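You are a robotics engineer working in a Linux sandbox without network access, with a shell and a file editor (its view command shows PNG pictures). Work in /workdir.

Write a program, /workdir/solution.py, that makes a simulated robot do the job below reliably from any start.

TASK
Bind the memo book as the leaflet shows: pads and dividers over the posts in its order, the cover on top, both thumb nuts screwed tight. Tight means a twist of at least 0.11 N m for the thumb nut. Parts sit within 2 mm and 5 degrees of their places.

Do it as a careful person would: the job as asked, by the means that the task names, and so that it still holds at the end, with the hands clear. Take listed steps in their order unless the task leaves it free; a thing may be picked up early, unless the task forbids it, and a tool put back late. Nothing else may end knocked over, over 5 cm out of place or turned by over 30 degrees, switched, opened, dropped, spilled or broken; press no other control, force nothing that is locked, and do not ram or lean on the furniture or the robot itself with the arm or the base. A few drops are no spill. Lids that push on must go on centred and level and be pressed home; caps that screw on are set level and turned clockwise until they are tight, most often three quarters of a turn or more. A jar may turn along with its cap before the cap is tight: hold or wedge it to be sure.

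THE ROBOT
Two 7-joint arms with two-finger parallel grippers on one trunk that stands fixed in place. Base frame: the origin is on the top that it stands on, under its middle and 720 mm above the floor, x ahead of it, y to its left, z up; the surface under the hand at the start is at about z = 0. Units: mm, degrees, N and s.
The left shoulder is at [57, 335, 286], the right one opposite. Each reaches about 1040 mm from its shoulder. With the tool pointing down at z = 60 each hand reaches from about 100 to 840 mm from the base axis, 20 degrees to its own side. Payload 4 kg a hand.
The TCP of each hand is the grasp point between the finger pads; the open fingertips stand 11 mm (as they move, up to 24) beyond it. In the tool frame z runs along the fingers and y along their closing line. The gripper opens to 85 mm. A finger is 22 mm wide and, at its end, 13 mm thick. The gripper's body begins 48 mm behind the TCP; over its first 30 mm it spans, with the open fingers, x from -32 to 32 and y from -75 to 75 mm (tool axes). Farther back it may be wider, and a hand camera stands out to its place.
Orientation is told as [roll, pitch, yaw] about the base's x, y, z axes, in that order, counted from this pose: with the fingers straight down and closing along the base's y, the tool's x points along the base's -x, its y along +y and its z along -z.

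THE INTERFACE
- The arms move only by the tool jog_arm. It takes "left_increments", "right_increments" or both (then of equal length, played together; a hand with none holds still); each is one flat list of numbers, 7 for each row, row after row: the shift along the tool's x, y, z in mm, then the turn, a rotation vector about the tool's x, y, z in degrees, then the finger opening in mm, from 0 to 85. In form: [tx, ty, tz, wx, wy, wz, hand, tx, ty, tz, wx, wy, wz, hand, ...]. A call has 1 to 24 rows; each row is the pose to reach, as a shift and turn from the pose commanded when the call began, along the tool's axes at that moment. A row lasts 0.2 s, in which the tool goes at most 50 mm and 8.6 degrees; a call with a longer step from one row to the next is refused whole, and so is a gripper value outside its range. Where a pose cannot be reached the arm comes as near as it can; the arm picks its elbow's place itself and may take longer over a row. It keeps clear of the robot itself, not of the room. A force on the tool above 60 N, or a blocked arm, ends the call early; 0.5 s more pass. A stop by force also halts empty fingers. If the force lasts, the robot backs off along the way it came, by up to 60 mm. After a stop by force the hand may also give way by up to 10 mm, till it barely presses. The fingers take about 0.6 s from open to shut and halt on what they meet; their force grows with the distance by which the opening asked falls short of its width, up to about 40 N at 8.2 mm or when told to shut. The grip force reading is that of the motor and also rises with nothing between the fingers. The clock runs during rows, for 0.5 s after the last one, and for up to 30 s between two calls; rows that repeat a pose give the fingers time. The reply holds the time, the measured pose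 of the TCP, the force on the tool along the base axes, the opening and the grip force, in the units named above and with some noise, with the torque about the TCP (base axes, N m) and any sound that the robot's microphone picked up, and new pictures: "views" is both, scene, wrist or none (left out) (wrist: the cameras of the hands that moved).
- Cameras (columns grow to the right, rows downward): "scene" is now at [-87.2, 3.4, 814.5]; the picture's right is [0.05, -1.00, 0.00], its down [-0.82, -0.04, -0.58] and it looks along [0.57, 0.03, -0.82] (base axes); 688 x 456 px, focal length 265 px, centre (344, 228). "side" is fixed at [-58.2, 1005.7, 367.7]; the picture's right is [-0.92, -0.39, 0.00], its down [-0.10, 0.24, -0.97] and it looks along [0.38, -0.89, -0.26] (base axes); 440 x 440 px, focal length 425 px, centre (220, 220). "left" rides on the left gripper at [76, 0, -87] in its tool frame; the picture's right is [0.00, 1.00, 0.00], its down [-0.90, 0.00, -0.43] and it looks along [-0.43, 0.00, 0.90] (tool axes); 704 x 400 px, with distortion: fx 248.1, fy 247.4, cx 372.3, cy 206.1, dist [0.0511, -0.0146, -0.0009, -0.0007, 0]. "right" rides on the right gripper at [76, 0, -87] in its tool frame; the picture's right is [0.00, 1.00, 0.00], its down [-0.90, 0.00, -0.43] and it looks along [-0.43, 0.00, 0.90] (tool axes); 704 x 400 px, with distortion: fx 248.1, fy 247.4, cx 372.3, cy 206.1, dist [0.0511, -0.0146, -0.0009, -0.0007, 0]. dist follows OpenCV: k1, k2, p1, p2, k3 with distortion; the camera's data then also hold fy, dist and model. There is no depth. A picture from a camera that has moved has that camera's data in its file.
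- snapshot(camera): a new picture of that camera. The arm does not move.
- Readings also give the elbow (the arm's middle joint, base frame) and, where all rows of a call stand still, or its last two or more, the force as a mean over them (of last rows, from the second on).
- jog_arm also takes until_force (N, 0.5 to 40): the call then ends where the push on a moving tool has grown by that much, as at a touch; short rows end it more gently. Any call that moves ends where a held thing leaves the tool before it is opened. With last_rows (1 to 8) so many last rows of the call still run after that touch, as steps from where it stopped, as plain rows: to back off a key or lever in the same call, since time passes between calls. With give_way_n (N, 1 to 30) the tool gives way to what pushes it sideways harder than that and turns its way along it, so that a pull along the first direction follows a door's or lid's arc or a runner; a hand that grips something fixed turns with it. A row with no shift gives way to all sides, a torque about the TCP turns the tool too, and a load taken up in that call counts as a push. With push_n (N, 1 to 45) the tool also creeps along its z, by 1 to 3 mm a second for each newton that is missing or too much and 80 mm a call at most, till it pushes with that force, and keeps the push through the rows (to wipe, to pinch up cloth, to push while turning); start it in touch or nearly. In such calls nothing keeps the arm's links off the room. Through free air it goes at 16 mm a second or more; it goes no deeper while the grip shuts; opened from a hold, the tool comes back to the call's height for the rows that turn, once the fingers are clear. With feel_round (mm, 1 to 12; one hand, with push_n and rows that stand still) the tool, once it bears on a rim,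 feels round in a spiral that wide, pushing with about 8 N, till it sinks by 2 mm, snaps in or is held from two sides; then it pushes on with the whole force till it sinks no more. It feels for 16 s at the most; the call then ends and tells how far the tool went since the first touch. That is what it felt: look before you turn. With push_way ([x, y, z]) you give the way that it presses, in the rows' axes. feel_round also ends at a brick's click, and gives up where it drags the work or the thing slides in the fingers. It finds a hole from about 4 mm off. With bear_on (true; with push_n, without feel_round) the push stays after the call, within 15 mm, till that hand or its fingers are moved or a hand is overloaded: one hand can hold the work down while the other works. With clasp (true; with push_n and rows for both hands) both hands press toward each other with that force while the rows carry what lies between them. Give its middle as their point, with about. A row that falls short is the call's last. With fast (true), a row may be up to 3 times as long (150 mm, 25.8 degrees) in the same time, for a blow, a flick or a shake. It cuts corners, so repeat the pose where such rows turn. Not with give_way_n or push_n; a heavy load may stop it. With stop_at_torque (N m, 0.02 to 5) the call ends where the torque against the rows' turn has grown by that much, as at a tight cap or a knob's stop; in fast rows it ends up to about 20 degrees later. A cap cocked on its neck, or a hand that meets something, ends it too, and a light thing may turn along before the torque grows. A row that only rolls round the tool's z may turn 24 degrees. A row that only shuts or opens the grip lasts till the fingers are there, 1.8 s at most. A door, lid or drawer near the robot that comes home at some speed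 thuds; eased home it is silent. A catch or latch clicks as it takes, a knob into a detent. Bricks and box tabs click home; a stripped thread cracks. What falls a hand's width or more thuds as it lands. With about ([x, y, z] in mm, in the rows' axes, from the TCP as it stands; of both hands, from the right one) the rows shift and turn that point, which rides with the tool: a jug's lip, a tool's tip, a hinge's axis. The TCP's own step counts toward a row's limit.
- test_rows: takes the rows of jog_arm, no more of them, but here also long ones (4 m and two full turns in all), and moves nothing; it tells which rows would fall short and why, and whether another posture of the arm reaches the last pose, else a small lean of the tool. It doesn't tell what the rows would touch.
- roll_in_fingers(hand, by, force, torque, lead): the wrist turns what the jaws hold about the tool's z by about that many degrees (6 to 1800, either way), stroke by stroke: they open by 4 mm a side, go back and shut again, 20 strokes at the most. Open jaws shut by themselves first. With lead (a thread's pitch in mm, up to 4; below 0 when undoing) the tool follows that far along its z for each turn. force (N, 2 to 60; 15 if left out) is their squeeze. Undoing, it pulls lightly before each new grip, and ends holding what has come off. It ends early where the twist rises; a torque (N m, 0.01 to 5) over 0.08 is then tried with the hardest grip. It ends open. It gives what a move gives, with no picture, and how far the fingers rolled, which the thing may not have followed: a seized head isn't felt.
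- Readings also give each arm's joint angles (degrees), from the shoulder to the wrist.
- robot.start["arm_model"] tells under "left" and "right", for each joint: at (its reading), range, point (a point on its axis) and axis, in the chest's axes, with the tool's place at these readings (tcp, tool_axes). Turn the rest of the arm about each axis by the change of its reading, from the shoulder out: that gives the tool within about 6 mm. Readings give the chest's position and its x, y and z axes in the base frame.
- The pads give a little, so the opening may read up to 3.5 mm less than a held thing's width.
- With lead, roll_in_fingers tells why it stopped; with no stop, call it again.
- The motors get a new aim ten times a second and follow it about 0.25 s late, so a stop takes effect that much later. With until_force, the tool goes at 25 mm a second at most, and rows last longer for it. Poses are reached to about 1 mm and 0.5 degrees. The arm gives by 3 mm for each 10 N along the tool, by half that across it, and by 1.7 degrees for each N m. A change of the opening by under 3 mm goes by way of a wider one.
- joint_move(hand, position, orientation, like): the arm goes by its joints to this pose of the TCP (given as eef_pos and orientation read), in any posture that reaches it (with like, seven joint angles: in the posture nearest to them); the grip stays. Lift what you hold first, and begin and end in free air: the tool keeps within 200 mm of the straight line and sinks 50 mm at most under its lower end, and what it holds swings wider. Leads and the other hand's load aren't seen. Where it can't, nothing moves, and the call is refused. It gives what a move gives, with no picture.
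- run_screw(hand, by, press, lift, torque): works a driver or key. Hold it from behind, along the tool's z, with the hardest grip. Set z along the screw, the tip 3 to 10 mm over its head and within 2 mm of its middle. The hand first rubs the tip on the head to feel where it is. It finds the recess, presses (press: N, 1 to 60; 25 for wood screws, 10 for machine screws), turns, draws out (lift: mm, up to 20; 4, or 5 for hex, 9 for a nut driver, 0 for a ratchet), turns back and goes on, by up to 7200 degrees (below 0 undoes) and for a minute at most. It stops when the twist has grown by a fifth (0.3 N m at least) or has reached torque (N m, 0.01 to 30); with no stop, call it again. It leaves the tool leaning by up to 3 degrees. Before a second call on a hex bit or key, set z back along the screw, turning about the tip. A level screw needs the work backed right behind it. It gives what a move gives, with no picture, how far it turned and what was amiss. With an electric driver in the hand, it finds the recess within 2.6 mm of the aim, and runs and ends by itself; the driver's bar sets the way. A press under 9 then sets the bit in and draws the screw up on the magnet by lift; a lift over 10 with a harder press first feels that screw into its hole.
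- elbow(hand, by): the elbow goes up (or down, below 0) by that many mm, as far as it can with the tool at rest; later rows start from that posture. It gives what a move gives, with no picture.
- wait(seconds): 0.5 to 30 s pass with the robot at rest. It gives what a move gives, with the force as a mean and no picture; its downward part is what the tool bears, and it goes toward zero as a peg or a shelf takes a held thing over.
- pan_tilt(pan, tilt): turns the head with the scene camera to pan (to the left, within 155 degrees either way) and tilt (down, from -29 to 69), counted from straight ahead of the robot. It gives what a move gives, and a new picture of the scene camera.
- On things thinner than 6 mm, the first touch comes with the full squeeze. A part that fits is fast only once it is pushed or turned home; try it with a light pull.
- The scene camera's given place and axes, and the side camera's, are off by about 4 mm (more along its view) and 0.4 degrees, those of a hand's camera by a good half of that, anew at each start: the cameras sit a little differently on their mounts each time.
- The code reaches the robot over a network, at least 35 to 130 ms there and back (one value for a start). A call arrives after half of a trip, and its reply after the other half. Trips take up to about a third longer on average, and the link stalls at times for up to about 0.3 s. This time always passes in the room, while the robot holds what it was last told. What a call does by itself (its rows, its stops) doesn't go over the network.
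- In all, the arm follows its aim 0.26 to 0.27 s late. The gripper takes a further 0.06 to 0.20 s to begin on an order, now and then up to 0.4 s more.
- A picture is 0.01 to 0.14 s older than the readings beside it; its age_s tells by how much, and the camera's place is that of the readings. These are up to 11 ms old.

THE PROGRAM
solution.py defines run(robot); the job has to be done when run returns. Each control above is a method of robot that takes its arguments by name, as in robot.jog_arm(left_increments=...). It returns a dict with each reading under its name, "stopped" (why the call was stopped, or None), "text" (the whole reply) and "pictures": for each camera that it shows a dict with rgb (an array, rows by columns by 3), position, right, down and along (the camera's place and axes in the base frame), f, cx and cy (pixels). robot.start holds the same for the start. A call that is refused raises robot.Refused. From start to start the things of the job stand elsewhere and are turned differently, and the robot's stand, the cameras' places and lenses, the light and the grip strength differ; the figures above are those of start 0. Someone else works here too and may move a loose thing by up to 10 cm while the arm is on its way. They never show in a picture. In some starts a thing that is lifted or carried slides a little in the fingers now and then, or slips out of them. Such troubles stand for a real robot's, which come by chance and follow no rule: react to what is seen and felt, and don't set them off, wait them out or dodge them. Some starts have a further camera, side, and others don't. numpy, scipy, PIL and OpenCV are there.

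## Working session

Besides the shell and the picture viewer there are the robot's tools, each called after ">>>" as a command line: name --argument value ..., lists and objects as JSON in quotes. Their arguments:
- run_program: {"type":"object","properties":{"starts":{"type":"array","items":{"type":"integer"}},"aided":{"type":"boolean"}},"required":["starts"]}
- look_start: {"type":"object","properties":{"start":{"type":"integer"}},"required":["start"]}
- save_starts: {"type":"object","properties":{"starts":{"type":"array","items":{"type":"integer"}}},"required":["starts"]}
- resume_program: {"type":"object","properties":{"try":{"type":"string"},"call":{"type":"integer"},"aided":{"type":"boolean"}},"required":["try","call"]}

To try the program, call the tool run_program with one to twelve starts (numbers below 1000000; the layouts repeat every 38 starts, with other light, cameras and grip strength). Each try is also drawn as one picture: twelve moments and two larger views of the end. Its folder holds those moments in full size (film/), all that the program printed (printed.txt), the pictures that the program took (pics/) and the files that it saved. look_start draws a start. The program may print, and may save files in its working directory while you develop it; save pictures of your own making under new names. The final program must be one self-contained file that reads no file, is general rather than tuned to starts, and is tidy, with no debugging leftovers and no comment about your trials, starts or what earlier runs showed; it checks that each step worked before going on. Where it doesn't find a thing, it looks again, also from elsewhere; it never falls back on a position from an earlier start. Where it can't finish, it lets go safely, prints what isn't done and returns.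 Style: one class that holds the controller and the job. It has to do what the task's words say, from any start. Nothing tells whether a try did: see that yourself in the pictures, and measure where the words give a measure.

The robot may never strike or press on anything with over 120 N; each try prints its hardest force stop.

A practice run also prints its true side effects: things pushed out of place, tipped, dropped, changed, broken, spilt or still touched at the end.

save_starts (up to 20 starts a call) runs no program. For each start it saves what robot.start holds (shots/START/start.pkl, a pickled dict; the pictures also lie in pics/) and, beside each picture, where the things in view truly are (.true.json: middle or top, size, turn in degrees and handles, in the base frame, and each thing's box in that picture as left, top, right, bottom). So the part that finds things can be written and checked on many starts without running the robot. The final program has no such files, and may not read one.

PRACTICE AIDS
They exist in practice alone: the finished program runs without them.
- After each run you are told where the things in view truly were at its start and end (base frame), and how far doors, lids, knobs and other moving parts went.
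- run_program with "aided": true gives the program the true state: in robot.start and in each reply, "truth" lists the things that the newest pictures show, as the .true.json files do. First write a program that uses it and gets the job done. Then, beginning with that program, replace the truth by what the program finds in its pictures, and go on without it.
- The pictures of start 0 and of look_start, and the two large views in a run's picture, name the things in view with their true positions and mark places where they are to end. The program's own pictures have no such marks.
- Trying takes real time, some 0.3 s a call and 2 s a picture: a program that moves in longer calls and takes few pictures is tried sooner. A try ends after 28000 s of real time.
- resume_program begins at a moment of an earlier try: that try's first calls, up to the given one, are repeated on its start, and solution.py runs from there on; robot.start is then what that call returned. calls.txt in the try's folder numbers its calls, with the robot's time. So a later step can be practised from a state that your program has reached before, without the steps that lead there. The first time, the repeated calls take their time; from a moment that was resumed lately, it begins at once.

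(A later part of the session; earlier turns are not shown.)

```bash
cd /workdir && cat dev/parts/g_grasp.py
```

```text
# ------------------------------------------------------------------------------------------------- planning grasps

HOVER = frame((0, 0, -75))
HAND_BODY = hand_spheres(0)[6:]
TABLE = box(frame((0, 0, -50)), (4000, 4000, 100))


def title(name):
    return {"cover": "front cover", "nut": "thumb nut"}.get(name) or f"{name} {'pad' if name in PADS else 'divider'}"


def width_of(name):
    return 2 * NUT_RADIUS if name == "nut" else SHEET_SIZE[name][1]


def boxes_of(thing):
    """Boxes that fill a sheet, a nut or a wooden board."""
    pose = thing.pose
    if thing.name == "nut":
        return [box(pose, (2 * NUT_RADIUS, 2 * NUT_RADIUS, NUT_HEIGHT))]
    if thing.name == "rest":
        return [box(pose, REST_SIZE), *(box(pose @ frame((0, y, 9)), (REST_SIZE[0], 8, 12)) for y in (-50, 50))]
    if thing.name == "nut board":
        return [box(pose, NUT_BOARD_SIZE), *(box(pose @ frame((x, 0, 8)), (24, 8, 8)) for x in (-28, 28))]
    tabs = [box(pose @ frame((65.5, TAB_PLACE[thing.name], 0)), (13, 18, 2))] if thing.name in DIVIDERS else []
    return [sheet_box(thing), *tabs]


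def corners_of(thing):
    return np.vstack([apply(pose, grid(*[(-1, 1)] * 3) * half) for pose, half in boxes_of(thing)])


def gap_between(first, second):
    return min(box_distance(corners_of(one), solid).min() for one, other in ((first, second), (second, first)) for solid in boxes_of(other))


def height_map(solids, centre, radius=120, cell=1.0):
    """The height of the table or of the highest box on it, over a square round a place."""
    steps = np.arange(-radius, radius + cell, cell)
    feet = np.dstack([*np.meshgrid(centre[0] + steps, centre[1] + steps), np.zeros((len(steps),) * 2)])
    heights = np.zeros(feet.shape[:2], np.float32)
    for pose, half in solids:
        if box_distance(centre, (pose, half)) < radius * 1.5:
            foot, reach = apply(inverse(pose), feet), 1 / np.where(np.abs(pose[2, :3]) < 1e-6, 1e-6, pose[2, :3])
            first, second = (-half - foot) * reach, (half - foot) * reach
            enter, leave = np.minimum(first, second).max(-1), np.maximum(first, second).min(-1)
            heights = np.maximum(heights, np.where(enter < leave, leave, 0).astype(np.float32))
    return SimpleNamespace(corner=centre[:2] - radius, cell=cell, heights={0: heights})


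def height_at(ground, points, margin=0):
    """The ground's height under points, with everything on it widened by a margin."""
    if margin not in ground.heights:
        size = 2 * round(margin / ground.cell) + 1
        ground.heights[margin] = cv2.dilate(ground.heights[0], cv2.getStructuringElement(cv2.MORPH_ELLIPSE, (size, size)))
    heights = ground.heights[margin]
    cells = np.clip(np.round((points[..., :2] - ground.corner) / ground.cell).astype(int), 0, len(heights) - 1)
    return heights[cells[..., 1], cells[..., 0]]


def lies_on(upper, lower):
    """Whether a thing lies on a sheet, wholly or with an edge."""
    if upper.name == "nut":
        points = upper.pose[None, :3, 3]
    else:
        length, width, height = SHEET_SIZE[upper.name]
        points = apply(upper.pose, grid(np.linspace(-1, 1, 40) * (length / 2 - 2), np.linspace(-1, 1, 20) * (width / 2 - 2), [height / 2]))
    under = height_at(height_map(boxes_of(lower), lower.pose[:3, 3], 80), points)
    bias = 3 * ((lower.name in DIVIDERS) - (upper.name in DIVIDERS))
    return bool(under.any() and (points[:, 2] - under)[under > 0].mean() + bias > 1)


def underside_of(name):
    length, width, height = SHEET_SIZE[name]
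    return grid(np.linspace(-1, 1, 30) * (length / 2 - 1.5), np.linspace(-1, 1, 14) * (width / 2 - 1.5), [-height / 2])


def grounded(sheet, ground):
    """A sheet's pose, moved a little till it rests on the ground; quite level where the ground is so."""
    flat = dropped(sheet.name, sheet.pose, ground)
    if tilt_of(flat[:3, 2]) < 0.2 and max(pose_gap(flat, sheet.pose)) < 3:
        return flat
    underside = apply(sheet.pose, underside_of(sheet.name))
    gap = (underside[:, 2] - height_at(ground, underside)).min()
    return shifted(sheet.pose, -UP * gap) if -3 < gap < 4 else sheet.pose


def dropped(name, pose, ground):
    """The pose in which a sheet would come to rest on the ground under a pose."""
    level, points = frame(pose[:3, 3] * [1, 1, 0], turn(UP * heading(pose[:3, 0]))), underside_of(name) * [1, 1, 0]
    rise_x, rise_y, height = linprog(UP, -(points + UP), -height_at(ground, apply(level, points)), bounds=(None, None)).x
    return level @ frame(UP * (height + SHEET_SIZE[name][2] / 2), turn(np.degrees(np.arctan([rise_y, -rise_x, 0]))))


def finger_points(opening):
    """Points on both fingertips and on the fingers' outer sides, in the tool frame."""
    half, tip = opening / 2, fingertip(opening)
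    finger = np.vstack([grid(np.linspace(-11, 11, 6), half + np.linspace(0.5, 9.5, 4), [tip]),
                        *(grid((-x, 0, x), [half + y], [tip - z]) for x, y, z in ((11, 13, 7), (13, 18, 28), (20, 26, 40)))])
    return np.vstack([finger, finger * [1, -1, 1]])


def finger_room(ground, tools, openings, margin, table=0.0):
    """How much farther each tool could go along its z before its fingers meet the table or come near a thing on it."""
    fingers = np.vstack([finger_points(opening) for opening in openings])
    points = np.einsum("nij,kj->nki", tools[:, :3, :3], fingers) + tools[:, None, :3, 3]
    heights = height_at(ground, points, margin)
    return (points[..., 2] - np.where(heights > 0, heights + 0.4, table)).min(1) / -tools[:, 2, 2]


def weigh_grasps(ground, tools, costs, width, opening, full_bite, enough):
    """The tools as grasps, each drawn back as far as the ground needs it; their fingertips may bear lightly on the table."""
    room, sure_room, depth = (np.minimum(0, finger_room(ground, tools, (width, opening), margin, table))
                              for margin, table in ((1, 0), (3, 0), (1, -0.8)))
    bite = full_bite + room
    costs = costs + 10 * ramp(bite, enough, 0) + 2.5 * ramp(room - sure_room, 0, enough) + 0.5 * ramp(room, 0, -5)
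    return [SimpleNamespace(tool=tools[i] @ frame((0, 0, depth[i])), cost=costs[i], width=width, opening=opening, bite=bite[i])
            for i in np.flatnonzero(bite > max(1.3, enough - 6))]


def sheet_grasps(sheet, ground):
    """Ways to take a sheet across its width: along it, rolled about its length and pitched about the closing line.

    Square fingertips do not grip with their very ends, but pitched ones grip with their lowest corners.
    """
    _, width, height = SHEET_SIZE[sheet.name]
    pose, offsets, grasps = grounded(sheet, ground), np.arange(-52, 53, 4.0), []
    upright_roll = np.degrees(np.arctan2(-pose[2, 1], pose[2, 2]))
    wanted = min(height + 2.7, 6.5)
    for roll, pitch in itertools.product(sorted({0, -5, 5, *np.round(upright_roll * np.array([0.25, 0.5, 0.75, 1]))}), range(-30, 31, 10)):
        rotation = turn([roll, 0, 0]) @ turn([0, pitch, 0]) @ TOOL_DOWN
        rims = np.array([[0, -width, height], [0, width, height]]) / 2 @ rotation
        span = np.abs(rotation[:, 1]) @ [0, width, height]
        depth = (rims[:, 2] - rims[:, 0] * rotation[0, 2] / rotation[0, 0]).max() + wanted - fingertip(span)
        tools = np.array([pose @ frame((x, 0, 0), rotation) @ frame((0, 0, depth)) for x in offsets])
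        costs = (offsets / 28) ** 2 + abs(roll) / 9 + abs(pitch) / 14 + tilt_of(tools[0, :3, 2]) / 60
        bite = wanted + (11 * np.tan(np.radians(abs(pitch))) if pitch else -1.8)
        for play, extra in ((13, 0), (7, 0.9)) if tilt_of(tools[0, :3, 2]) < 42 else ():
            grasps += weigh_grasps(ground, tools, costs + extra, span, span + play, bite, min(height, 4.5))
    for grasp in grasps:
        grasp.grip = inverse(grasp.tool) @ pose
    return grasps


def nut_grasps(nut, ground):
    """Ways to take a nut by its round side; a lying one is taken at a slant, so that the wrist can turn it upright."""
    middle, width = nut.pose[:3, 3], 2 * NUT_RADIUS
    if nut.standing:
        turns, beyond = grid(np.arange(0, 180, 15), (0, -15, 15, -28, 28)), 3.5
    else:
        turns, beyond = grid([heading(nut.pose[:3, 2])], (20, 30, 40, 50)), 3.0
    tools = np.array([tool_pose(middle, yaw, pitch) @ frame((0, 0, beyond - fingertip(width))) for yaw, pitch in turns])
    grasps = [grasp for play, extra in ((20, 0), (9, 1)) for grasp in weigh_grasps(
        ground, tools, np.abs(turns[:, 1]) / 14 + extra, width, width + play, 11.0, 11.0)]
    for grasp in grasps:
        grasp.grip = inverse(grasp.tool) @ nut.pose
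    return grasps


def pushing_tools(spot, facing, shifts, ground, highest):
    """Poses, upright or leaning and with their costs, from which the shut fingertips can sweep low over a spot."""
    tools = []
    for ahead, aside in ((0, 0), (0, 25), (0, -25), (25, 0), (25, 25), (25, -25)):
        rotation = turn(ahead * np.cross(UP, facing) + aside * facing) @ tool_pose(spot, heading(facing))[:3, :3]
        tool = frame(spot - (16 + ahead / 6) * facing, rotation) @ frame((0, 0, -fingertip(0)))
        tool = shifted(tool, UP * rotation[2, 2] * finger_room(ground, np.array([shifted(tool, shift) for shift in shifts]), [0], 2, 0.5).min())
        if apply(tool, finger_points(0))[:, 2].min() < highest:
            tools.append((np.hypot(ahead, aside) / 30, tool))
    return tools


def sheet_pushes(sheet, ground):
    """Ways to shove a sheet with the shut fingertips, each with the pose in which it would then lie."""
    pose, half, pushes = grounded(sheet, ground), np.array(SHEET_SIZE[sheet.name]) / 2, []
    underside = apply(pose, underside_of(sheet.name))
    sides = [(0, -1), (1, -1), (1, 1)] + [(0, 1)] * (sheet.name not in DIVIDERS)
    for (axis, sign), slant, distance in itertools.product(sides, (0, -18, 18), (30, 55, 80)):
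        inward = -sign * np.eye(3)[axis]
        spot = -half[axis] / np.cos(np.radians(slant)) * (turn(UP * slant) @ inward) + UP * half[2]
        facing = unit(pose[:3, :3] @ inward * [1, 1, 0])
        shifts = np.outer(np.arange(0, distance + 6, 5.0), turn(UP * slant) @ facing)
        if (height_at(ground, underside + shifts[:, None]) <= np.maximum(underside[:, 2], 0) + 2).all():
            result = dropped(sheet.name, shifted(pose, shifts[-2]), ground)
            tools = pushing_tools(apply(pose, spot) * [1, 1, 0], facing, shifts, ground, min(apply(pose, spot)[2], apply(result, spot)[2]) - 1.3)
            pushes.append(SimpleNamespace(tools=tools, shift=shifts[-1], result=result, cost=2 + distance / 50 + abs(slant) / 30))
    return pushes


def overhang(name, grip, width):
    """How far the fingertips stand out under a sheet that they hold."""
    tips = apply(inverse(grip), grid((-11, 11), (-width / 2, width / 2), [fingertip(width)]))
    return -tips[:, 2].min() - SHEET_SIZE[name][2] / 2


def level_pitch(grip):
    """The tool's pitch at which a held sheet's length is level, or a held nut upright."""
    return np.degrees(np.arctan2(grip[0, 2], -grip[2, 2]))


def setting_pitch(grip):
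    """As near to that as the table lets the hand and its camera come."""
    return float(np.clip(level_pitch(grip), -35, 55))


def hanging_depth(held, tool):
    """How far the fingertips or the held thing reach below the TCP."""
    corners = corners_of(SimpleNamespace(name=held.name, pose=tool @ held.grip))
    return tool[2, 3] - np.vstack([corners, apply(tool, finger_points(held.width))])[:, 2].min()


def same_grasp(first, second):
    return np.linalg.norm((first - second)[:3, 3]) < 11 and abs(first[:3, 1] @ second[:3, 1]) > 0.97


def fit_held(view, name, guess):
    """A thing between the fingers, which may have slid or swung since it was last seen there."""
    if name == "nut":
        leeway, slips = (1.2, 1.2, 1.5, 1, 1, 0), [frame((0, 0, z)) for z in (0, 6)]
        poses = [fit_outline([view], NUT_OUTLINE, view.tool @ slip @ inverse(view.tool) @ guess, leeway, (8, 4, 2.5), "brass") for slip in slips]
        fits = [SimpleNamespace(pose=pose, score=support([view], NUT_OUTLINE, pose, "brass").rim) for pose in poses]
        return fits[int(fits[1].score > fits[0].score + 0.1)]
    near = fit_sheet([view], name, [guess], leeway=(4, 1, 3, 4, 4, 1), reaches=(6, 4, 2.5, 2.5))
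    if near.score > 0.8:
        return near
    slips = [guess @ frame((x, 0, 0), turn([0, pitch, 0])) for x, pitch in itertools.product((0, -9, 9, -18, 18), (0, -10, 10))]
    return max((near, fit_sheet([view], name, slips, leeway=(10, 1, 5, 8, 10, 1), reaches=(16, 8, 4, 2.5))), key=lambda fit: fit.score)
```

```bash
cd /workdir && cat dev/parts/m_motion.py
```

```text
class MemoBinder:
    """Holds the controller, what is known of the bench, and the job."""

    def __init__(self, robot):
        self.robot = robot
        self.state = robot.start
        self.arms = {hand: self.read_arm_model(hand) for hand in HANDS}
        self.mounts = {hand: inverse(self.pose(hand)) @ self.stated_camera(self.state["pictures"][hand]) for hand in HANDS}
        self.opening = dict.fromkeys(HANDS, 85.0)
        self.active = None
        self.book = self.bench = self.leaflet = None
        self.parking = {hand: self.parking_place(hand) for hand in HANDS}
        self.sheets, self.nuts, self.boards, self.close_views = {}, [], [], []
        self.held, self.last_places, self.misses = None, {}, []
        self.bound, self.started, self.tight = [], [], []

    # ---------------------------------------------------------------------------------------------------- readings

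    def pose(self, hand):
        rotation = Rotation.from_euler("xyz", self.state[f"{hand}_orientation"], degrees=True).as_matrix()
        return frame(self.state[f"{hand}_eef_pos"], rotation @ TOOL_DOWN)

    def joints(self, hand):
        return np.array(self.state[f"{hand}_joint angles"], float)

    def width(self, hand):
        return self.state[f"{hand}_gripper_width"]

    def force(self, hand):
        return np.array(self.state[f"{hand}_ft_force"], float)

    def read_arm_model(self, hand):
        told = self.state["arm_model"][hand]
        points = np.array(told["point"], float)
        chest = frame(self.state["chest position"], np.array(self.state["chest axes"], float).T)
        tool = frame(told["tcp"], Rotation.from_matrix(np.array(told["tool_axes"], float).T).as_matrix())
        return SimpleNamespace(points=points, axes=unit(np.array(told["axis"], float)), at=np.array(told["at"], float),
                               limits=np.array(told["range"], float), chest=chest, tool=tool,
                               shoulder=apply(chest, [*points[0, :2], points[1, 2]]),
                               upper_arm=np.linalg.norm(points[3] - points[1]),
                               forearm=np.linalg.norm(points[5] - points[3]),
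                               hand_length=np.linalg.norm(tool[:3, 3] - points[5]))

    @staticmethod
    def stated_camera(picture):
        axes = np.array([picture["right"], picture["down"], picture["along"]], float).T
        return frame(picture["position"], Rotation.from_matrix(axes).as_matrix())

    def view(self, camera):
        """The newest picture of a camera, with its place and lens."""
        if camera not in self.state["pictures"]:
            self.call("snapshot", camera=camera)
        picture = self.state["pictures"][camera]
        lens = np.array([[picture["f"], 0, picture["cx"]], [0, picture.get("fy", picture["f"]), picture["cy"]], [0, 0, 1]])
        view = SimpleNamespace(rgb=np.ascontiguousarray(picture["rgb"], np.uint8), lens=lens, camera=camera,
                               dist=np.array(picture.get("dist", np.zeros(5)), float),
                               tool=self.stated_camera(picture), mount=np.eye(4), opening=None)
        if camera in HANDS:
            view.tool, view.mount, view.opening = self.pose(camera), self.mounts[camera], self.width(camera)
        return prepare(view)

    # ------------------------------------------------------------------------------------------------------ moving

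    def call(self, control, **arguments):
        """Uses a control and keeps its readings; a refusal counts as a stop."""
        try:
            reply = getattr(self.robot, control)(**arguments)
        except self.robot.Refused as refusal:
            return {"stopped": "refused", "text": str(refusal)}
        self.state = reply if "left_eef_pos" in reply else {**self.state, "pictures": reply["pictures"]}
        return reply

    def rows(self, hand, poses):
        """Rows for a hand's poses; their rotation vectors run on past half a turn."""
        back, rows, last = inverse(self.pose(hand)), [], np.zeros(3)
        for step in (back @ pose for pose in poses):
            vector = turn_vector(step[:3, :3])
            last = min((vector, vector - 360 * unit(vector)), key=lambda option: np.linalg.norm(option - last))
            rows += [*step[:3, 3], *last, self.opening[hand]]
        return {f"{hand}_increments": [float(value) for value in rows]}

    def jog(self, hand, poses, opening=None, hold=0, look=False, **options):
        """Moves a hand through poses and tells whether it got to the last one."""
        if opening is not None:
            self.opening[hand] = float(np.clip(opening, 0, 85))
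        poses = list(poses) + [poses[-1]] * hold
        for first in range(0, len(poses), 20):
            part = line(self.pose(hand), poses[first], 49, 8.5) + poses[first + 1:first + 20]
            pictures = {"views": "wrist"} if look and first + 20 >= len(poses) else {}
            reply = self.call("jog_arm", **self.rows(hand, part), **pictures, **options)
            distance, angle = pose_gap(self.pose(hand), part[-1])
            if reply["stopped"] or distance > 8 or angle > 4:
                return False
        return True

    def move(self, hand, target, step=45.0, **options):
        return self.jog(hand, line(self.pose(hand), target, step), **options)

    def align(self, hand, target, **options):
        """Goes to a pose nearby and trims away what the arm falls short by."""
        for _ in range(3):
            if not self.move(hand, target, 20, hold=1, **options):
                return False
            distance, angle = pose_gap(self.pose(hand), target)
            if distance < 0.35 and angle < 0.25:
                break
        return True

    def creep(self, hand, target, force, slow=8.0):
        """Goes to a pose, slowly over the last part, and tells whether it got there without a touch."""
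        start = self.pose(hand)
        way = target[:3, 3] - start[:3, 3]
        near = shifted(target, -unit(way) * slow)
        poses = line(start, near, 4.5) + line(near, target, 1.3) if np.linalg.norm(way) > slow + 2 else line(start, target, 1.3)
        return self.jog(hand, poses, until_force=force)

    def set_opening(self, hand, opening):
        return self.jog(hand, [self.pose(hand)], opening=opening, hold=1)

    def raise_elbow(self, hand):
        """Brings an elbow that has swung aside back up."""
        upright = upright_posture(self.arms[hand], self.pose(hand))
        if upright is None or joint_room(self.arms[hand], upright) < 3:
            return
        elbows = [arm_state(self.arms[hand], joints)[1][3] for joints in (self.joints(hand), upright)]
        if np.linalg.norm(elbows[1] - elbows[0]) > 70 and abs(upright[6] - self.joints(hand)[6]) < 150:
            self.call("elbow", hand=hand, by=float(max(elbows[1][2] - elbows[0][2], 5) + 5))

    # ------------------------------------------------------------------------------------------- planning the ways

    def cards(self):
        """Boxes for the leaflet and the card beside it, with the room behind them."""
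        leaflet, span = (self.bench @ frame((150, 0, 0)), 510) if self.leaflet is None else (self.leaflet, 424)
        return [box(leaflet @ CARD_LEAN @ frame((100, 0, 148)), (204, span, 302)),
                box(self.bench @ frame((198, 610, 0)) @ CARD_LEAN @ frame((100, 0, 160)), (204, 226, 324))]

    def tall_things(self):
        """Boxes for what even the arm's links can meet: the camera's mast, the walls, the window sill and the cards."""
        mast = box(frame((-45, 0, 450), turn([0, -8, 0])), (44, 44, 720))
        if self.bench is None:
            return [mast]
        return [mast, box(self.bench @ frame((550, 0, 400)), (200, 3000, 1600)), box(self.bench @ frame((500, 0, 195)), (200, 3000, 36)),
                box(self.bench @ frame((0, -720, 400)), (3000, 200, 1600)), *self.cards()]

    def room(self):
        """Boxes for all that a hand keeps clear of on its ways."""
        beads = [] if self.bench is None else [box(self.bench @ frame((10, 570, 15)), (154, 104, 30))]
        return [*self.tall_things(), *beads, box(frame((0, 0, 25)), (86, 86, 50)), box(frame((0, 0, 85)), (144, 60, 60)),
                *[box(frame((*arm.shoulder[:2], 160)), (90, 90, 320)) for arm in self.arms.values()]]

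    def rehearse(self, hand, poses, body):
        """Whether a way keeps the joints off their limits, and the hand and the links off the room and the other arm."""
        arm, joints, room = self.arms[hand], self.joints(hand), self.room()
        if clearance(poses, body, room) < min(4.0, clearance(poses[:1], body, room) - 1):
            return False
        least, straightest, spheres = min(2.5, joint_room(arm, joints) - 0.3), min(14, joints[3] - 2), []
        for pose in poses:
            joints = follow(arm, joints, pose)
            if joint_room(arm, joints) < least or joints[3] < straightest:
                return False
            spheres.append(arm_spheres(arm, joints))
        other = arm_spheres(self.arms[OTHER[hand]], self.joints(OTHER[hand]))
        at_first, at_worst = (min(clearance([np.eye(4)], np.vstack([each[:LINK_SPHERES] for each in part]), self.tall_things()),
                                  sphere_gap(np.vstack(part), other) - 5) for part in (spheres[:1], spheres))
        return at_worst > min(5.0, at_first - 1)

    def crossing(self, hand, start, goal, spin, via):
        """A way between two poses that turns the tool by spin and bends round the arm's own shoulder."""
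        arm = self.arms[hand]
        (yaw, lean), goal_lean = yaw_and_lean(start), yaw_and_lean(goal)[1]
        corners = np.array([start[:3, 3], *via, goal[:3, 3]])
        along = np.r_[0, np.cumsum(np.linalg.norm(np.diff(corners, axis=0), axis=1) + 1e-6)]
        count = int(np.ceil(max(along[-1] / 44, np.hypot(spin, np.linalg.norm(goal_lean - lean)) / 7.8, 1)))
        nearest = min(230, *[np.linalg.norm((corner - arm.shoulder)[:2]) - 1 for corner in corners[[0, -1]]])
        poses = [start]
        for u in np.arange(1, count) / count:
            place = [np.interp(u * along[-1], along, corners[:, axis]) for axis in range(3)]
            pose = frame(place, turn(lean + (goal_lean - lean) * u) @ turn(UP * (yaw + spin * u)) @ TOOL_DOWN)
            outward = unit((pose[:3, 3] - arm.shoulder) * [1, 1, 0] + [1e-3, 0, 0])
            while wrist_reach(arm, pose) < 262 or np.linalg.norm((pose[:3, 3] - arm.shoulder)[:2]) < nearest:
                pose = shifted(pose, outward * 4)
            poses += line(poses[-1], pose, 48, 8.4)
        return poses[1:] + line(poses[-1], goal, 48, 8.4)

    def ways(self, hand, goal, height, body):
        """Yields rehearsed ways that rise to a height, cross and come down."""
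        arm, start = self.arms[hand], self.pose(hand)
        short = wrap(yaw_and_lean(goal)[0] - yaw_and_lean(start)[0])
        sweep = heading(goal[:3, 3] - arm.shoulder) - heading(start[:3, 3] - arm.shoulder)
        spins = [spin for spin in (short, short - 360 * np.sign(short))
                 if abs(self.joints(hand)[6] + arm.axes[6, 2] * (spin - sweep) * 0.75) < 185]
        for rise, detour in itertools.product((0, 70, 160), (False, True)):
            first, last = (shifted(pose, UP * max(0, height + rise - pose[2, 3])) for pose in (start, goal))
            via = [(270, *pose[1:3, 3]) for pose in (first, last)] if detour else []
            for spin in spins:
                poses = (line(start, first) if first[2, 3] > start[2, 3] else []) \
                    + self.crossing(hand, first, last, spin, via) + (line(last, goal) if last[2, 3] > goal[2, 3] else [])
                if self.rehearse(hand, [start] + poses, body):
                    yield poses

    def robot_agrees(self, hand, poses):
        """Asks the robot whether it can follow a way; it knows its own body best."""
        picked = [poses[i] for i in np.unique(np.linspace(0, len(poses) - 1, 24).round().astype(int))]
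        try:
            return "would fall short" not in self.robot.test_rows(**self.rows(hand, picked))["text"]
        except self.robot.Refused:
            return False

    def travel(self, hand, goal, height=105.0, load=np.zeros((0, 4)), opening=None, look=False):
        """Goes to a pose through free air."""
        body = np.vstack([hand_spheres(max(self.width(hand), opening or 0)), load])
        for poses in itertools.islice(self.ways(hand, goal, height, body), 5):
            if self.robot_agrees(hand, poses):
                return self.jog(hand, poses, opening=opening, hold=int(look), look=look)
        return False

    def strain(self, hand, pose, opening=85.0):
        """How near an arm comes to its limits and to the room at a pose, with its elbow up; infinite where it is too near."""
        arm = self.arms[hand]
        gap = clearance([pose], hand_spheres(opening), self.room()) if within_reach(arm, pose) else 0.0
        joints = upright_posture(arm, pose) if gap > 6 else None
        if joints is None:
            return np.inf
        spheres = arm_spheres(arm, joints)
        gap = min(gap, clearance([np.eye(4)], spheres[:LINK_SPHERES], self.tall_things()),
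                  sphere_gap(spheres, self.parking[OTHER[hand]].spheres) / 4)
        shares = np.array([ramp(gap, 14, 6), ramp(joint_room(arm, joints), 10, 3), ramp(abs(joints[6]), 155, 167), ramp(joints[3], 55, 24)])
        return 3 * shares.max() if shares.max() < 1 else np.inf

    def reachable(self, hand, pose, opening=85.0):
        return self.strain(hand, pose, opening) < np.inf

    def parking_place(self, hand):
        """Where a hand waits, on its own side and out of the other one's way."""
        arm = self.arms[hand]
        y = SIDE[hand] * (300.0 if self.bench is None else max(300.0, SIDE[hand] * self.bench[1, 3] + 380))
        place = np.array([arm.shoulder[0] + np.sqrt(max(130 ** 2, 320 ** 2 - (y - arm.shoulder[1]) ** 2)), y, 260.0])
        yaw = float(wrap(heading(place - arm.shoulder) + 180))
        joints = upright_posture(arm, tool_pose(place, yaw))
        return SimpleNamespace(place=place, yaw=yaw, joints=joints, spheres=arm_spheres(arm, joints))

    def park(self, hand):
        """Takes a hand to its parking place and tells whether it is there."""
        parking = self.parking[hand]
        if np.linalg.norm(self.pose(hand)[:3, 3] - parking.place) < 30:
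            return True
        self.raise_elbow(hand)
        swing = wrap(yaw_and_lean(self.pose(hand))[0] - heading(self.pose(hand)[:3, 3] - self.arms[hand].shoulder) - 180)
        if any(self.travel(hand, tool_pose(parking.place, parking.yaw + option), 130) for option in (np.clip(swing, -120, 120), 0)):
            return True
        self.move(hand, shifted(self.pose(hand), UP * max(0.0, 180 - self.pose(hand)[2, 3])), 20)
        self.call("joint_move", hand=hand, position=parking.place.tolist(), orientation=[0.0, 0.0, parking.yaw], like=parking.joints.tolist())
        return np.linalg.norm(self.pose(hand)[:3, 3] - parking.place) < 30

    def take_turn(self, hand):
        """Lets a hand work, once the other one is out of its way."""
        if not (self.park(OTHER[hand]) or self.park(hand) and self.park(OTHER[hand])):
            raise RuntimeError(f"the {OTHER[hand]} arm could not be moved out of the way")
        self.raise_elbow(hand)
        self.active = hand

    def hands_by_reach(self, place):
        """Both hands, first the one that works more easily at a place."""
        def effort(hand):
            return abs(np.linalg.norm((place - self.arms[hand].shoulder)[:2]) - 400) - 80 * (hand == self.active)
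        return sorted(HANDS, key=effort)

    def viewpoints(self, hand, target, distance, shifts, yaw):
        """Yields sets of tool poses from which the hand's camera sees a point, those nearest to a yaw first."""
        ranked = sorted((abs(wrap(turned)) / 2.5 + extra + more, yaw + turned, pitch, far) for turned in range(0, 360, 30)
                        for pitch, extra in ((0, 0), (15, 20), (-18, 25), (30, 80)) for far, more in ((1, 0), (1.3, 35), (1.7, 110)))
        for _, yaw, pitch, far in ranked:
            aim = self.mounts[hand][:3, 3] + distance * far * (turn([0, -19, 0]) @ UP)
            poses = [tool_pose(target, yaw, pitch) @ frame(-aim + [0, shift * far, 0]) for shift in shifts]
            if all(pose[2, 3] > 85 and self.reachable(hand, pose) for pose in poses):
                yield sorted(poses, key=lambda pose: pose_gap(pose, self.pose(hand))[0])

    def look_at(self, hand, target, distance=200.0, shifts=(55.0, -55.0), yaw=None):
        """Pictures of a point from places side by side; none where the hand cannot get there."""
        yaw = yaw_and_lean(self.pose(hand))[0] if yaw is None else yaw
        for poses in itertools.islice(self.viewpoints(hand, np.array(target, float), distance, shifts, yaw), 6):
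            self.take_turn(hand)
            views = []
            for pose in poses:
                if not self.travel(hand, pose, opening=85, look=True):
                    break
                views.append(self.view(hand))
            if len(views) == len(poses):
                return views
        return []

    def look_with_either(self, target, *details, first=None):
        hands = sorted(self.hands_by_reach(np.array(target, float)), key=lambda hand: hand != first)
        return next(filter(None, (self.look_at(hand, target, *details) for hand in hands)), [])
```

```bash
cd /workdir && cat dev/parts/n_world.py
```

```text
    # ---------------------------------------------------------------------------------------- what is on the bench

    def stack_top(self):
        return BOOK_FACE + sum(SHEET_SIZE[name][2] for name in self.bound)

    def on_post(self, post, bottom):
        """The pose of a nut on a post, with its underside at a height."""
        return self.book @ frame((*HOLES[post], bottom - BOOK_FACE + NUT_HEIGHT / 2))

    def on_posts(self, name, bottom):
        """The pose of a sheet on the posts, with its underside at a height."""
        return self.book @ frame((0, 0, bottom - BOOK_FACE + SHEET_SIZE[name][2] / 2))

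    def book_boxes(self):
        """Boxes for the back cover with what is bound on it, its tabs and its nuts."""
        top = self.stack_top()
        tabs = [box(self.book @ frame((65.5, TAB_PLACE[name], top / 2 - BOOK_FACE)), (13, 18, top)) for name in self.bound if name in DIVIDERS]
        return [box(self.book @ frame((0, 0, top / 2 - BOOK_FACE)), (120, 58, top)), *tabs,
                *(box(self.on_post(post, top), (22, 22, 26)) for post in self.started)]

    def loose_things(self):
        return [*self.sheets.values(), *self.nuts]

    def solids(self, but=(), book=True):
        """Boxes for all that lies on the table."""
        posts = [box(self.book @ frame((*hole, POST_TOP / 2 - BOOK_FACE)), (5, 5, POST_TOP)) for hole in HOLES]
        things = [thing for thing in self.boards + self.loose_things() if not any(thing is other for other in but)]
        return jig_boxes(self.book) + (posts + self.book_boxes() if book else []) + [solid for thing in things for solid in boxes_of(thing)]

    def off_the_bench(self, points):
        x, y, _ = np.moveaxis(apply(inverse(self.bench), points), -1, 0)
        return (x < -350) | (x > 440) | (y < -620) | (y > 515)

    def over_book(self, points, length=128, width=66):
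        return (np.abs(apply(inverse(self.book), points)[..., :2]) < [length / 2, width / 2]).all(-1)

    def take_in(self, views, place, radius):
        """Updates what is known of the loose things and the boards round a place."""
        at_book = radius < 300 and self.over_book(place, 150, 110)
        centre = np.r_[place[:2], max(place[2], self.stack_top() + 4) if at_book else 15.0]
        names, cover = [name for name in SHEET_SIZE if name not in self.bound], self.cards() + self.book_boxes()

        def skip(points):
            return self.off_the_bench(points) | (self.over_book(points) & (not at_book))

        known = list(self.sheets.values())
        sightings = find_sheets(views, names, known, centre, radius, cover, skip)
        self.sheets = name_sheets(merge_sightings(known, sightings, views, centre, radius, cover), names)
        cover += [sheet_box(sheet) for sheet in self.sheets.values()]
        self.track_boards(views, centre, radius, cover)
        self.track_nuts(views, centre, radius, cover, skip)

    def track_boards(self, views, centre, radius, cover):
        for name, size, yaw, count in (("rest", REST_SIZE, 0, 2), ("nut board", NUT_BOARD_SIZE, 90, 1)):
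            known = [board for board in self.boards if board.name == name]
            for board in known:
                if box_distance(centre, box(board.pose, size)) < radius:
                    score, pose = fit_slab(views_of(views, board.pose[:3, 3], 4) or views, size, board.pose, cover)
                    board.pose = pose if score > 0.5 else board.pose
            if len(known) < count and radius > 300:
                around = (centre, radius) if name == "rest" else (apply(self.bench, [110, 0, 0]), 130)
                found = [pose for score, pose in find_slabs(views, size, yaw, *around, count, cover) if score > 0.35]
                self.boards += [SimpleNamespace(name=name, pose=pose) for pose in found
                                if all(pose_gap(pose, board.pose)[0] > 120 for board in known)]

    def track_nuts(self, views, centre, radius, cover, skip):
        def levels(foot):
            return {0.0, float(height_at(height_map(self.solids(but=self.nuts), foot, 2), foot))}

        found = find_nuts(views, centre, radius, cover, skip, levels)
        for nut in self.nuts:
            place = nut.pose[:3, 3]
            if np.abs(place - centre)[:2].max() < radius - 20 and len(seen_values(views, place[None], lambda view: view.light, cover)):
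                nut.score *= 0.6
        kept = [nut for nut in self.nuts if nut.score > 0.35 and all(pose_gap(nut.pose, new.pose)[0] > 18 for new in found)]
        self.nuts = sorted(kept + found, key=lambda nut: -nut.score)[:len(HOLES) - len(self.started)]

    # ---------------------------------------------------------------------------------------------- looking round

    def place_book(self, pose):
        """The jig is fixed to the bench, so the book's place tells where the bench and the room round it are."""
        self.book, self.bench = pose, frame(pose[:3, 3] * [1, 1, 0])
        self.parking = {hand: self.parking_place(hand) for hand in HANDS}

    def find_the_book(self):
        for pan in (0, -40, 40, None):
            book = find_book([self.view(camera) for camera in ("scene", *HANDS)])
            if book.score > 0.45:
                return self.place_book(book.pose)
            if pan is not None:
                for hand in HANDS:
                    self.park(hand)
                self.call("pan_tilt", pan=pan, tilt=58)
        raise RuntimeError("the back cover with the posts was not found")

    def calibrate(self, hand, leeway):
        """Measures the book and the camera's place on a hand together; tells whether that worked."""
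        now = yaw_and_lean(self.pose(hand))[0]
        for yaws in ((90, -90), (180, 0), (135, -45)):
            views = [view for yaw in sorted(yaws, key=lambda yaw: abs(wrap(yaw - now)))
                     for view in self.look_at(hand, self.book[:3, 3] + UP * 10, 185, (65, -65), yaw)]
            if not views:
                return False
            fit = calibrate_on_book(views, self.book, leeway)
            if fit.score > 0.6:
                self.place_book(fit.book)
                self.mounts[hand] = fit.mount
                return True
        return False

    def read_leaflet(self):
        """Finds the leaflet and returns the pages in its order."""
        middle, evidence = apply(self.bench, [275, 0, 115]), 0
        for distance, yaw, aside in ((330, 0, 0), (400, 0, 60), (380, 30, -60), (380, -30, 0)):
            for view in self.look_with_either(middle + [0, aside, 0], distance, (0,), yaw):
                leaflet = find_leaflet(view, self.bench)
                if leaflet.score > 0.45:
                    self.leaflet, evidence = leaflet.pose, evidence + read_steps(view, leaflet.pose)
                    if order_of(evidence):
                        return order_of(evidence)
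        raise RuntimeError("the leaflet could not be read")

    def survey_views(self, hand):
        """Pictures from high up of a hand's half of the bench."""
        side = SIDE[hand]
        spots = (((150, 300), 0), ((-40, 30), 180 - 90 * side), ((-110, 300), 180))
        return [view for (x, y), yaw in spots for view in self.look_at(hand, apply(self.bench, [x, y * side, 0]), 360, (0,), yaw)]

    def all_found(self):
        return len(self.sheets) + len(self.bound) == len(SHEET_SIZE) and len(self.nuts) + len(self.started) == len(HOLES)

    def sweep(self, found):
        """Looks over the bench closely, part by part, till something is found."""
        spots = [(x, y * side) for side in (SIDE[self.active], -SIDE[self.active])
                 for x, y in ((-150, 70), (40, 110), (290, 330), (60, 360), (-170, 340))]
        for spot in spots:
            if found():
                return
            place = apply(self.bench, [*spot, 0])
            views = self.look_with_either(place, 290, (70, -70))
            if views:
                self.take_in(views, place, 220)

    def search(self, name):
        """Looks for a thing round the place where it last was, then all over the bench."""
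        place = self.last_places.get(name)
        for turned in () if place is None else (0, 90):
            views = self.look_with_either(place * [1, 1, 0], 290, (70, -70), yaw_and_lean(self.pose(self.active))[0] + turned)
            for centre in (place * [1, 1, 0], self.book[:3, 3]) if views else ():
                if self.wanted(name) is None and np.linalg.norm((centre - place)[:2]) < 250:
                    self.take_in(views, centre, 220)
            if self.wanted(name) is not None:
                return
        self.sweep(lambda: self.wanted(name) is not None)

    def wanted(self, name):
        if name == "nut":
            return max(self.nuts, key=lambda nut: (nut.pose[2, 2] > 0.7, nut.views is self.close_views, nut.score), default=None)
        return self.sheets.get(name)

    def inspect(self, thing, grasp, turned):
        """Takes a close look at a thing and at what lies round it, with the hand that is to take it."""
        place = thing.pose[:3, 3]
        yaw = (heading(thing.pose[:3, 0]) if grasp is None else yaw_and_lean(grasp.tool)[0]) + turned
        self.close_views = self.look_with_either(place, 200, (55, -55), yaw, first=grasp and grasp.hand)
        if self.close_views:
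            self.take_in(self.close_views, place, 160)

    def measure_posts(self, view):
        """Follows the back cover, which has a little play in its jig."""
        posts = post_outline(self.stack_top() - BOOK_FACE)
        posts = posts[[not any(np.linalg.norm(point[:2] - HOLES[post]) < 9 for post in self.started) for point in posts]]
        pose = fit_outline([view], posts, self.book, (1, 1, 0, 0, 0, 0.5), (4, 2.5, 2.5))
        if support([view], posts, pose).rim > 0.55 and pose_gap(pose, self.book)[0] < 2.5:
            self.book = self.book @ step_pose(0.7 * step_between(self.book, pose))
```

```bash
cd /workdir && cat dev/parts/o_pick.py
```

```text
    # ------------------------------------------------------------------------------------- choosing the next grasp

    def seat_for(self, name, grip, width, ground):
        """The lowest height to which the fingers can take a sheet on the posts."""
        seat = self.stack_top() + max(0.4, overhang(name, grip, width) + 0.7)
        tool = self.on_posts(name, seat) @ inverse(grip)
        return seat + max(0.0, -finger_room(ground, tool[None], (width, width + 10), 1)[0])

    def screwing_pose(self, hand, post, height):
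        """The upright tool over a post, with the wrist in the middle of its range."""
        place = apply(self.book, [*HOLES[post], height - BOOK_FACE])
        return tool_pose(place, heading(place - self.arms[hand].shoulder) + 180)

    def free_post(self):
        return next(post for post in range(len(HOLES)) if post not in self.started)

    def strain_at_book(self, hand, name, grip, width, ground, slack=0.0):
        """The strain with which a hand brings a thing to its place in the book as it holds it; infinite where it cannot."""
        if name == "nut":
            upright = abs(level_pitch(grip)) < 3 + 2 * slack
            return self.strain(hand, self.screwing_pose(hand, self.free_post(), 75), 40) if upright else np.inf
        low, high = (self.on_posts(name, bottom) @ inverse(grip) for bottom in (self.stack_top(), POST_TOP + 20))
        if not within_reach(self.arms[hand], low) or abs(inverse(grip)[0, 3]) > 40 + 4 * slack or tilt_of(low[:3, 2]) > 24 + 2 * slack \
                or self.seat_for(name, grip, width, ground) > min(POST_TOP - 5.5, self.stack_top() + 9) + slack:
            return np.inf
        return max(self.strain(hand, low, width + 10), self.strain(hand, high, width))

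    def ground_at_book(self, but=()):
        return height_map(self.solids(but, book=False), self.book[:3, 3])

    def strain_of_grasp(self, grasp, solids):
        strain = self.strain(grasp.hand, grasp.tool, grasp.opening)
        if strain == np.inf or not within_reach(self.arms[grasp.hand], shifted(grasp.tool, UP * 110)) \
                or clearance([grasp.tool], HAND_BODY, [TABLE, *solids]) < 5:
            return np.inf
        return max(strain, self.strain(grasp.hand, grasp.tool @ HOVER))

    def grasps(self, thing, for_book, without=None, hands=HANDS):
        """For each hand and each way round, the best grasp that it can reach; the cheapest first."""
        solids, at_book = self.solids((thing, without)), self.ground_at_book((thing, without))
        plans = (nut_grasps if thing.name == "nut" else sheet_grasps)(thing, height_map(solids, thing.pose[:3, 3]))
        for plan in plans:
            plan.cost += 2.5 * sum(same_grasp(plan.tool, miss) for miss in self.misses)
        plans.sort(key=lambda plan: plan.cost)
        options = []
        for hand, flip in itertools.product(hands, (np.eye(4), HALF_TURN)):
            best, yaw = None, yaw_and_lean(self.pose(hand))[0]
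            for plan in itertools.islice((plan for plan in plans if within_reach(self.arms[hand], plan.tool)), 400):
                if best and plan.cost >= best.cost:
                    break
                grasp = SimpleNamespace(**{**vars(plan), "hand": hand, "tool": plan.tool @ flip, "grip": flip @ plan.grip})
                grasp.cost += abs(wrap(yaw_and_lean(grasp.tool)[0] - yaw)) / 400 + abs(level_pitch(grasp.grip) - setting_pitch(grasp.grip)) / 5
                limit = best.cost if best else np.inf
                grasp.cost += self.strain_of_grasp(grasp, solids) if grasp.cost < limit else 0
                if for_book and grasp.cost < limit:
                    grasp.cost += min(3.5, self.strain_at_book(hand, thing.name, grasp.grip, grasp.width, at_book))
                best = grasp if grasp.cost < limit else best
            if best:
                best.cost += 0.4 * self.hands_by_reach(thing.pose[:3, 3]).index(hand)
                options.append(best)
        return sorted(options, key=lambda grasp: grasp.cost)

    def strain_of_push(self, hand, tool, shift, solids):
        low = [tool, shifted(tool, shift)]
        if clearance(low, HAND_BODY, [TABLE, *solids]) < 5:
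            return np.inf
        return max(self.strain(hand, tool @ HOVER), *(self.strain(hand, pose, 0) for pose in low))

    def best_push(self, sheet, for_book):
        """The shove after which a sheet is easiest to take, if a hand can give it."""
        solids, best = self.solids([sheet]), SimpleNamespace(cost=np.inf)
        for push in sorted(sheet_pushes(sheet, height_map(solids + self.room(), sheet.pose[:3, 3], 170)), key=lambda push: push.cost):
            ways = [(push.cost + extra + 2.5 * sum(same_grasp(tool, miss) for miss in self.misses) + 0.3 * (hand != self.active)
                     + self.strain_of_push(hand, tool @ flip, push.shift, solids), hand, tool @ flip)
                    for (extra, tool), hand, flip in itertools.product(push.tools, HANDS, (np.eye(4), HALF_TURN)) if push.cost < best.cost]
            cost, hand, tool = min(ways, key=lambda way: way[0], default=(np.inf, None, None))
            then = self.grasps(SimpleNamespace(name=sheet.name, pose=push.result), for_book, without=sheet) if cost < best.cost else []
            if then and cost + then[0].cost < best.cost:
                best = SimpleNamespace(hand=hand, tool=tool, shift=push.shift, result=push.result, cost=cost + then[0].cost)
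        return best

    def hinders_binding(self, thing):
        points = apply(thing.pose, face_points(thing.name, 0)) if thing.name != "nut" else corners_of(thing)
        return (self.over_book(points, 146, 62) | self.over_book(points, 50, 90)).any()

    def next_move(self, wanted):
        """What to do next: take the wanted thing, put another aside for its sake, or shove it to where it can be taken."""
        thing = next((other for other in self.loose_things() if self.hinders_binding(other)), wanted)
        for _ in range(4):
            above = [other for other in self.loose_things() if other is not thing and thing.name != "nut" and lies_on(other, thing)]
            thing = max(above, key=lambda other: other.pose[2, 3], default=thing)
        move = SimpleNamespace(thing=thing, for_book=thing is wanted, grasps=self.grasps(thing, thing is wanted), push=None)
        cost = move.grasps[0].cost if move.grasps else 30.0
        for other in self.loose_things() if cost > 5.5 else ():
            if other is not thing and gap_between(other, thing) < 24 and (other.name == "nut" or not any(
                    lies_on(upper, other) for upper in self.loose_things() if upper is not other)):
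                aside, then = self.grasps(other, False), self.grasps(thing, thing is wanted, without=other)
                if aside and then and max(aside[0].cost, then[0].cost) + 2 < cost:
                    move, cost = SimpleNamespace(thing=other, for_book=False, grasps=aside, push=None), max(aside[0].cost, then[0].cost)
        if cost > 6.5 and thing.name != "nut" and thing.views is self.close_views:
            push = self.best_push(thing, thing is wanted)
            if push.cost + 1 < cost:
                return SimpleNamespace(thing=thing, for_book=False, grasps=[], push=push)
        return move

    def prepare_move(self, name):
        """The next move toward binding a thing, once what it takes has been seen from close by."""
        self.close_views, inspected = [], []
        for _ in range(12):
            if self.wanted(name) is None:
                self.search(name)
            if self.wanted(name) is None:
                raise RuntimeError(f"the {title(name)} was not found")
            self.last_places[name] = self.wanted(name).pose[:3, 3]
            move = self.next_move(self.wanted(name))
            again = inspected.count(move.thing.name)
            if move.thing.views is self.close_views and (move.thing.score > 0.7 and (move.grasps or move.push) or again > 1):
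                return move
            self.inspect(move.thing, move.grasps[0] if move.grasps else None, 90 * again)
            inspected.append(move.thing.name)
        raise RuntimeError(f"the {title(name)} could not be seen clearly")

    # ---------------------------------------------------------------------------------- taking up and putting down

    def still_there(self, thing, view):
        """Checks in a last picture that a thing lies where it did, and refines its pose."""
        cover = self.cards() + self.book_boxes()
        if thing.name == "nut":
            fresh = fit_nut([view], thing.pose, cover)
            refined = right_way_round([view, *thing.views], fit_nut([view, *thing.views], fresh.pose, cover, (2.5,)).pose, cover)
        else:
            fresh = fit_sheet([view], thing.name, [thing.pose], cover, (4, 4, 3, 3, 3, 3), (9, 5, 2.5, 2.5))
            refined = fit_outline([view, *thing.views], SHEET_OUTLINES[thing.name], fresh.pose, (3, 3, 4, 4, 4, 3), (4, 2.5),
                                  material_of(thing.name), cover)
        if fresh.score < 0.6 * thing.score or np.linalg.norm((fresh.pose - thing.pose)[:2, 3]) > 4:
            return False
        thing.pose = refined
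        return True

    def reach_down(self, hand, tool, opening):
        """Lowers the fingers to a pose beside a thing and tells whether they got there without meeting anything."""
        if not self.align(hand, tool @ frame((0, 0, -32)), opening=opening):
            return False
        if self.creep(hand, tool, 3.5, 10):
            self.move(hand, tool, hold=1)
        return (inverse(tool) @ self.pose(hand))[2, 3] > -1.5

    def shove(self, sheet, push):
        self.take_turn(push.hand)
        self.misses.append(push.tool)
        if self.travel(push.hand, push.tool @ HOVER, opening=85, look=True) and self.still_there(sheet, self.view(push.hand)):
            if self.reach_down(push.hand, push.tool, 0):
                self.creep(push.hand, shifted(push.tool, push.shift), 6, 0)
                self.move(push.hand, shifted(self.pose(push.hand), -3 * unit(push.shift)))
                sheet.pose = push.result
            self.move(push.hand, self.pose(push.hand) @ HOVER, 15)

    def pick(self, move):
        """Takes a thing up and tells whether it is in the hand then."""
        thing = move.thing
        for grasp in move.grasps:
            self.take_turn(grasp.hand)
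            if self.travel(grasp.hand, grasp.tool @ HOVER, opening=85, look=True):
                break
        else:
            self.misses += [grasp.tool for grasp in move.grasps]
            return False
        hand = grasp.hand
        if not self.still_there(thing, self.view(hand)):
            return False
        grasp = next(iter(self.grasps(thing, move.for_book, hands=[hand])), None)
        if grasp is None or not self.travel(hand, grasp.tool @ HOVER, height=0):
            return False
        if self.reach_down(hand, grasp.tool, grasp.opening) and self.set_opening(hand, grasp.width - 9) \
                and -4 < self.width(hand) - width_of(thing.name) < 5:
            grip = inverse(self.pose(hand)) @ grasp.tool @ grasp.grip
            self.held = SimpleNamespace(hand=hand, name=thing.name, thing=thing, width=self.width(hand), grip=shifted(grip, [0, -grip[1, 3], 0]))
            self.sheets.pop(thing.name, None)
            self.nuts = [nut for nut in self.nuts if nut is not thing]
            start = self.pose(hand)
            if self.creep(hand, shifted(start, UP * 20), 15, 0):
                self.move(hand, shifted(start, UP * 72), 15, hold=1, look=True)
            if self.still_held():
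                return True
        else:
            self.set_opening(hand, grasp.opening)
            self.move(hand, self.pose(hand) @ HOVER, 15)
        self.misses.append(grasp.tool)
        return False

    def held_pose(self):
        return self.pose(self.held.hand) @ self.held.grip

    def held_bottom(self):
        """The height of the middle of the held thing's underside."""
        return self.held_pose()[2, 3] - (NUT_HEIGHT if self.held.name == "nut" else SHEET_SIZE[self.held.name][2]) / 2

    def still_held(self):
        """Feels whether the thing is still in the fingers, and looks how it sits there now."""
        held, view = self.held, self.view(self.held.hand)
        self.last_places[held.name] = self.held_pose()[:3, 3]
        if self.width(held.hand) < held.width - 4.5:
            self.held = None
            return False
        fit = fit_held(view, held.name, self.held_pose())
        if fit.score > 0.5:
            held.grip = inverse(view.tool) @ fit.pose
        return True

    def carry(self, goal):
        """Takes the held thing to a tool pose, just over the posts' height; tells whether it got there."""
        held = self.held
        load = np.array([(*apply(held.grip, [x, 0, 0]), 30) for x in ((0,) if held.name == "nut" else (-40, 0, 45))])
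        self.raise_elbow(held.hand)
        arrived = self.travel(held.hand, goal, POST_TOP + 8 + hanging_depth(held, self.pose(held.hand)), load, look=True)
        return self.still_held() and arrived

    def let_go(self):
        held, self.held = self.held, None
        self.set_opening(held.hand, held.width + 11)
        self.move(held.hand, self.pose(held.hand) @ frame((0, 0, -25)), 8)

    def plain_grips(self, name):
        """The hands and grips by which a thing that lies on the bare table can be bound, with their costs."""
        height = NUT_HEIGHT if name == "nut" else SHEET_SIZE[name][2]
        thing, at_book = SimpleNamespace(name=name, pose=frame(UP * height / 2), standing=True), self.ground_at_book()
        plans = [plan for plan in (nut_grasps if name == "nut" else sheet_grasps)(thing, height_map([], np.zeros(3)))
                 if plan.opening > plan.width + 12 and plan.cost < 2.4 and abs(plan.tool[0, 3]) < 10 and abs(plan.tool[2, 1]) < 0.01]
        plans = {(round(level_pitch(plan.grip)), round(heading(plan.tool[:3, 0]) / 90)): plan for plan in sorted(plans, key=lambda plan: -plan.cost)}
        grips = [(plan.cost + self.strain_at_book(hand, name, flip @ plan.grip, plan.width, at_book), hand, plan.tool @ flip)
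                 for plan, hand, flip in itertools.product(plans.values(), HANDS, (np.eye(4), HALF_TURN))]
        return sorted((grip for grip in grips if grip[0] < np.inf), key=lambda grip: grip[0])

    def free_places(self):
        """Yields tool poses that set the held thing on a bare part of the table, first those from which it is easily bound."""
        held, here, grips = self.held, self.pose(self.held.hand), self.plain_grips(self.held.name)
        ground = height_map(self.solids() + self.room(), self.bench[:3, 3], 540, 5.0)
        needed = grid(*(np.arange(-half, half + 1, 10) for half in ((40, 40) if held.name == "nut" else (70, 50))), [0])
        spots = apply(self.bench, grid(np.arange(-260, 200, 20), np.arange(-460, 461, 20), [0]))
        spots, yaw, options = spots[spots[:, 0] > 130], yaw_and_lean(here)[0], []
        for turned in range(-180, 180, 30):
            free = height_at(ground, spots[:, None] + needed @ turn(UP * (yaw + turned)).T, 10).max(1) == 0
            options += [(np.linalg.norm(spot - here[:3, 3]) + 0.5 * np.linalg.norm(spot - self.bench[:3, 3]) + abs(turned), turned, tuple(spot))
                        for spot in spots[free]]
        options.sort()
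        for allowed in (grips[0][0] + 0.8, grips[0][0] + 2.5, None) if grips else (None,):
            for _, turned, spot in options[:60] + options[60::7]:
                tool = tool_pose((0, 0, 0), yaw + turned, setting_pitch(held.grip))
                tool = shifted(tool, spot - (tool @ held.grip)[:3, 3] * [1, 1, 0] + UP * hanging_depth(held, tool))
                lying = frame(spot, turn(UP * heading((tool @ held.grip)[:3, 0])))
                if max(self.strain(held.hand, tool, held.width + 11), self.strain(held.hand, shifted(tool, UP * 60), held.width)) < 2.5 and (
                        allowed is None or any(cost + self.strain(hand, lying @ grip) < allowed for cost, hand, grip in grips if cost < allowed)):
                    yield tool

    def set_down(self):
        """Lays the held thing on the table; where no free place can be reached, on what is under it."""
        held = self.held
        for tool in itertools.islice(self.free_places(), 0, 30, 5):
            if self.carry(shifted(tool, UP * 60)) or self.held is None:
                break
        if self.held is None:
            return
        here = self.pose(held.hand)
        self.creep(held.hand, shifted(here, -UP * (here[2, 3] - hanging_depth(held, here) + 3)), 3, 11)
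        place, along = self.held_pose()[:3, 3] * [1, 1, 0], heading(self.held_pose()[:3, 0])
        self.let_go()
        self.last_places[held.name] = place
        thing = SimpleNamespace(**{**vars(held.thing), "views": None, "standing": True})
        if held.name == "nut":
            thing.pose = frame(place + UP * NUT_HEIGHT / 2)
            self.nuts.append(thing)
        else:
            thing.pose = frame(place + UP * SHEET_SIZE[held.name][2] / 2, turn(UP * along))
            thing.fits = {material_of(held.name): SimpleNamespace(name=held.name, pose=thing.pose, score=thing.score)}
            self.sheets[held.name] = thing
```

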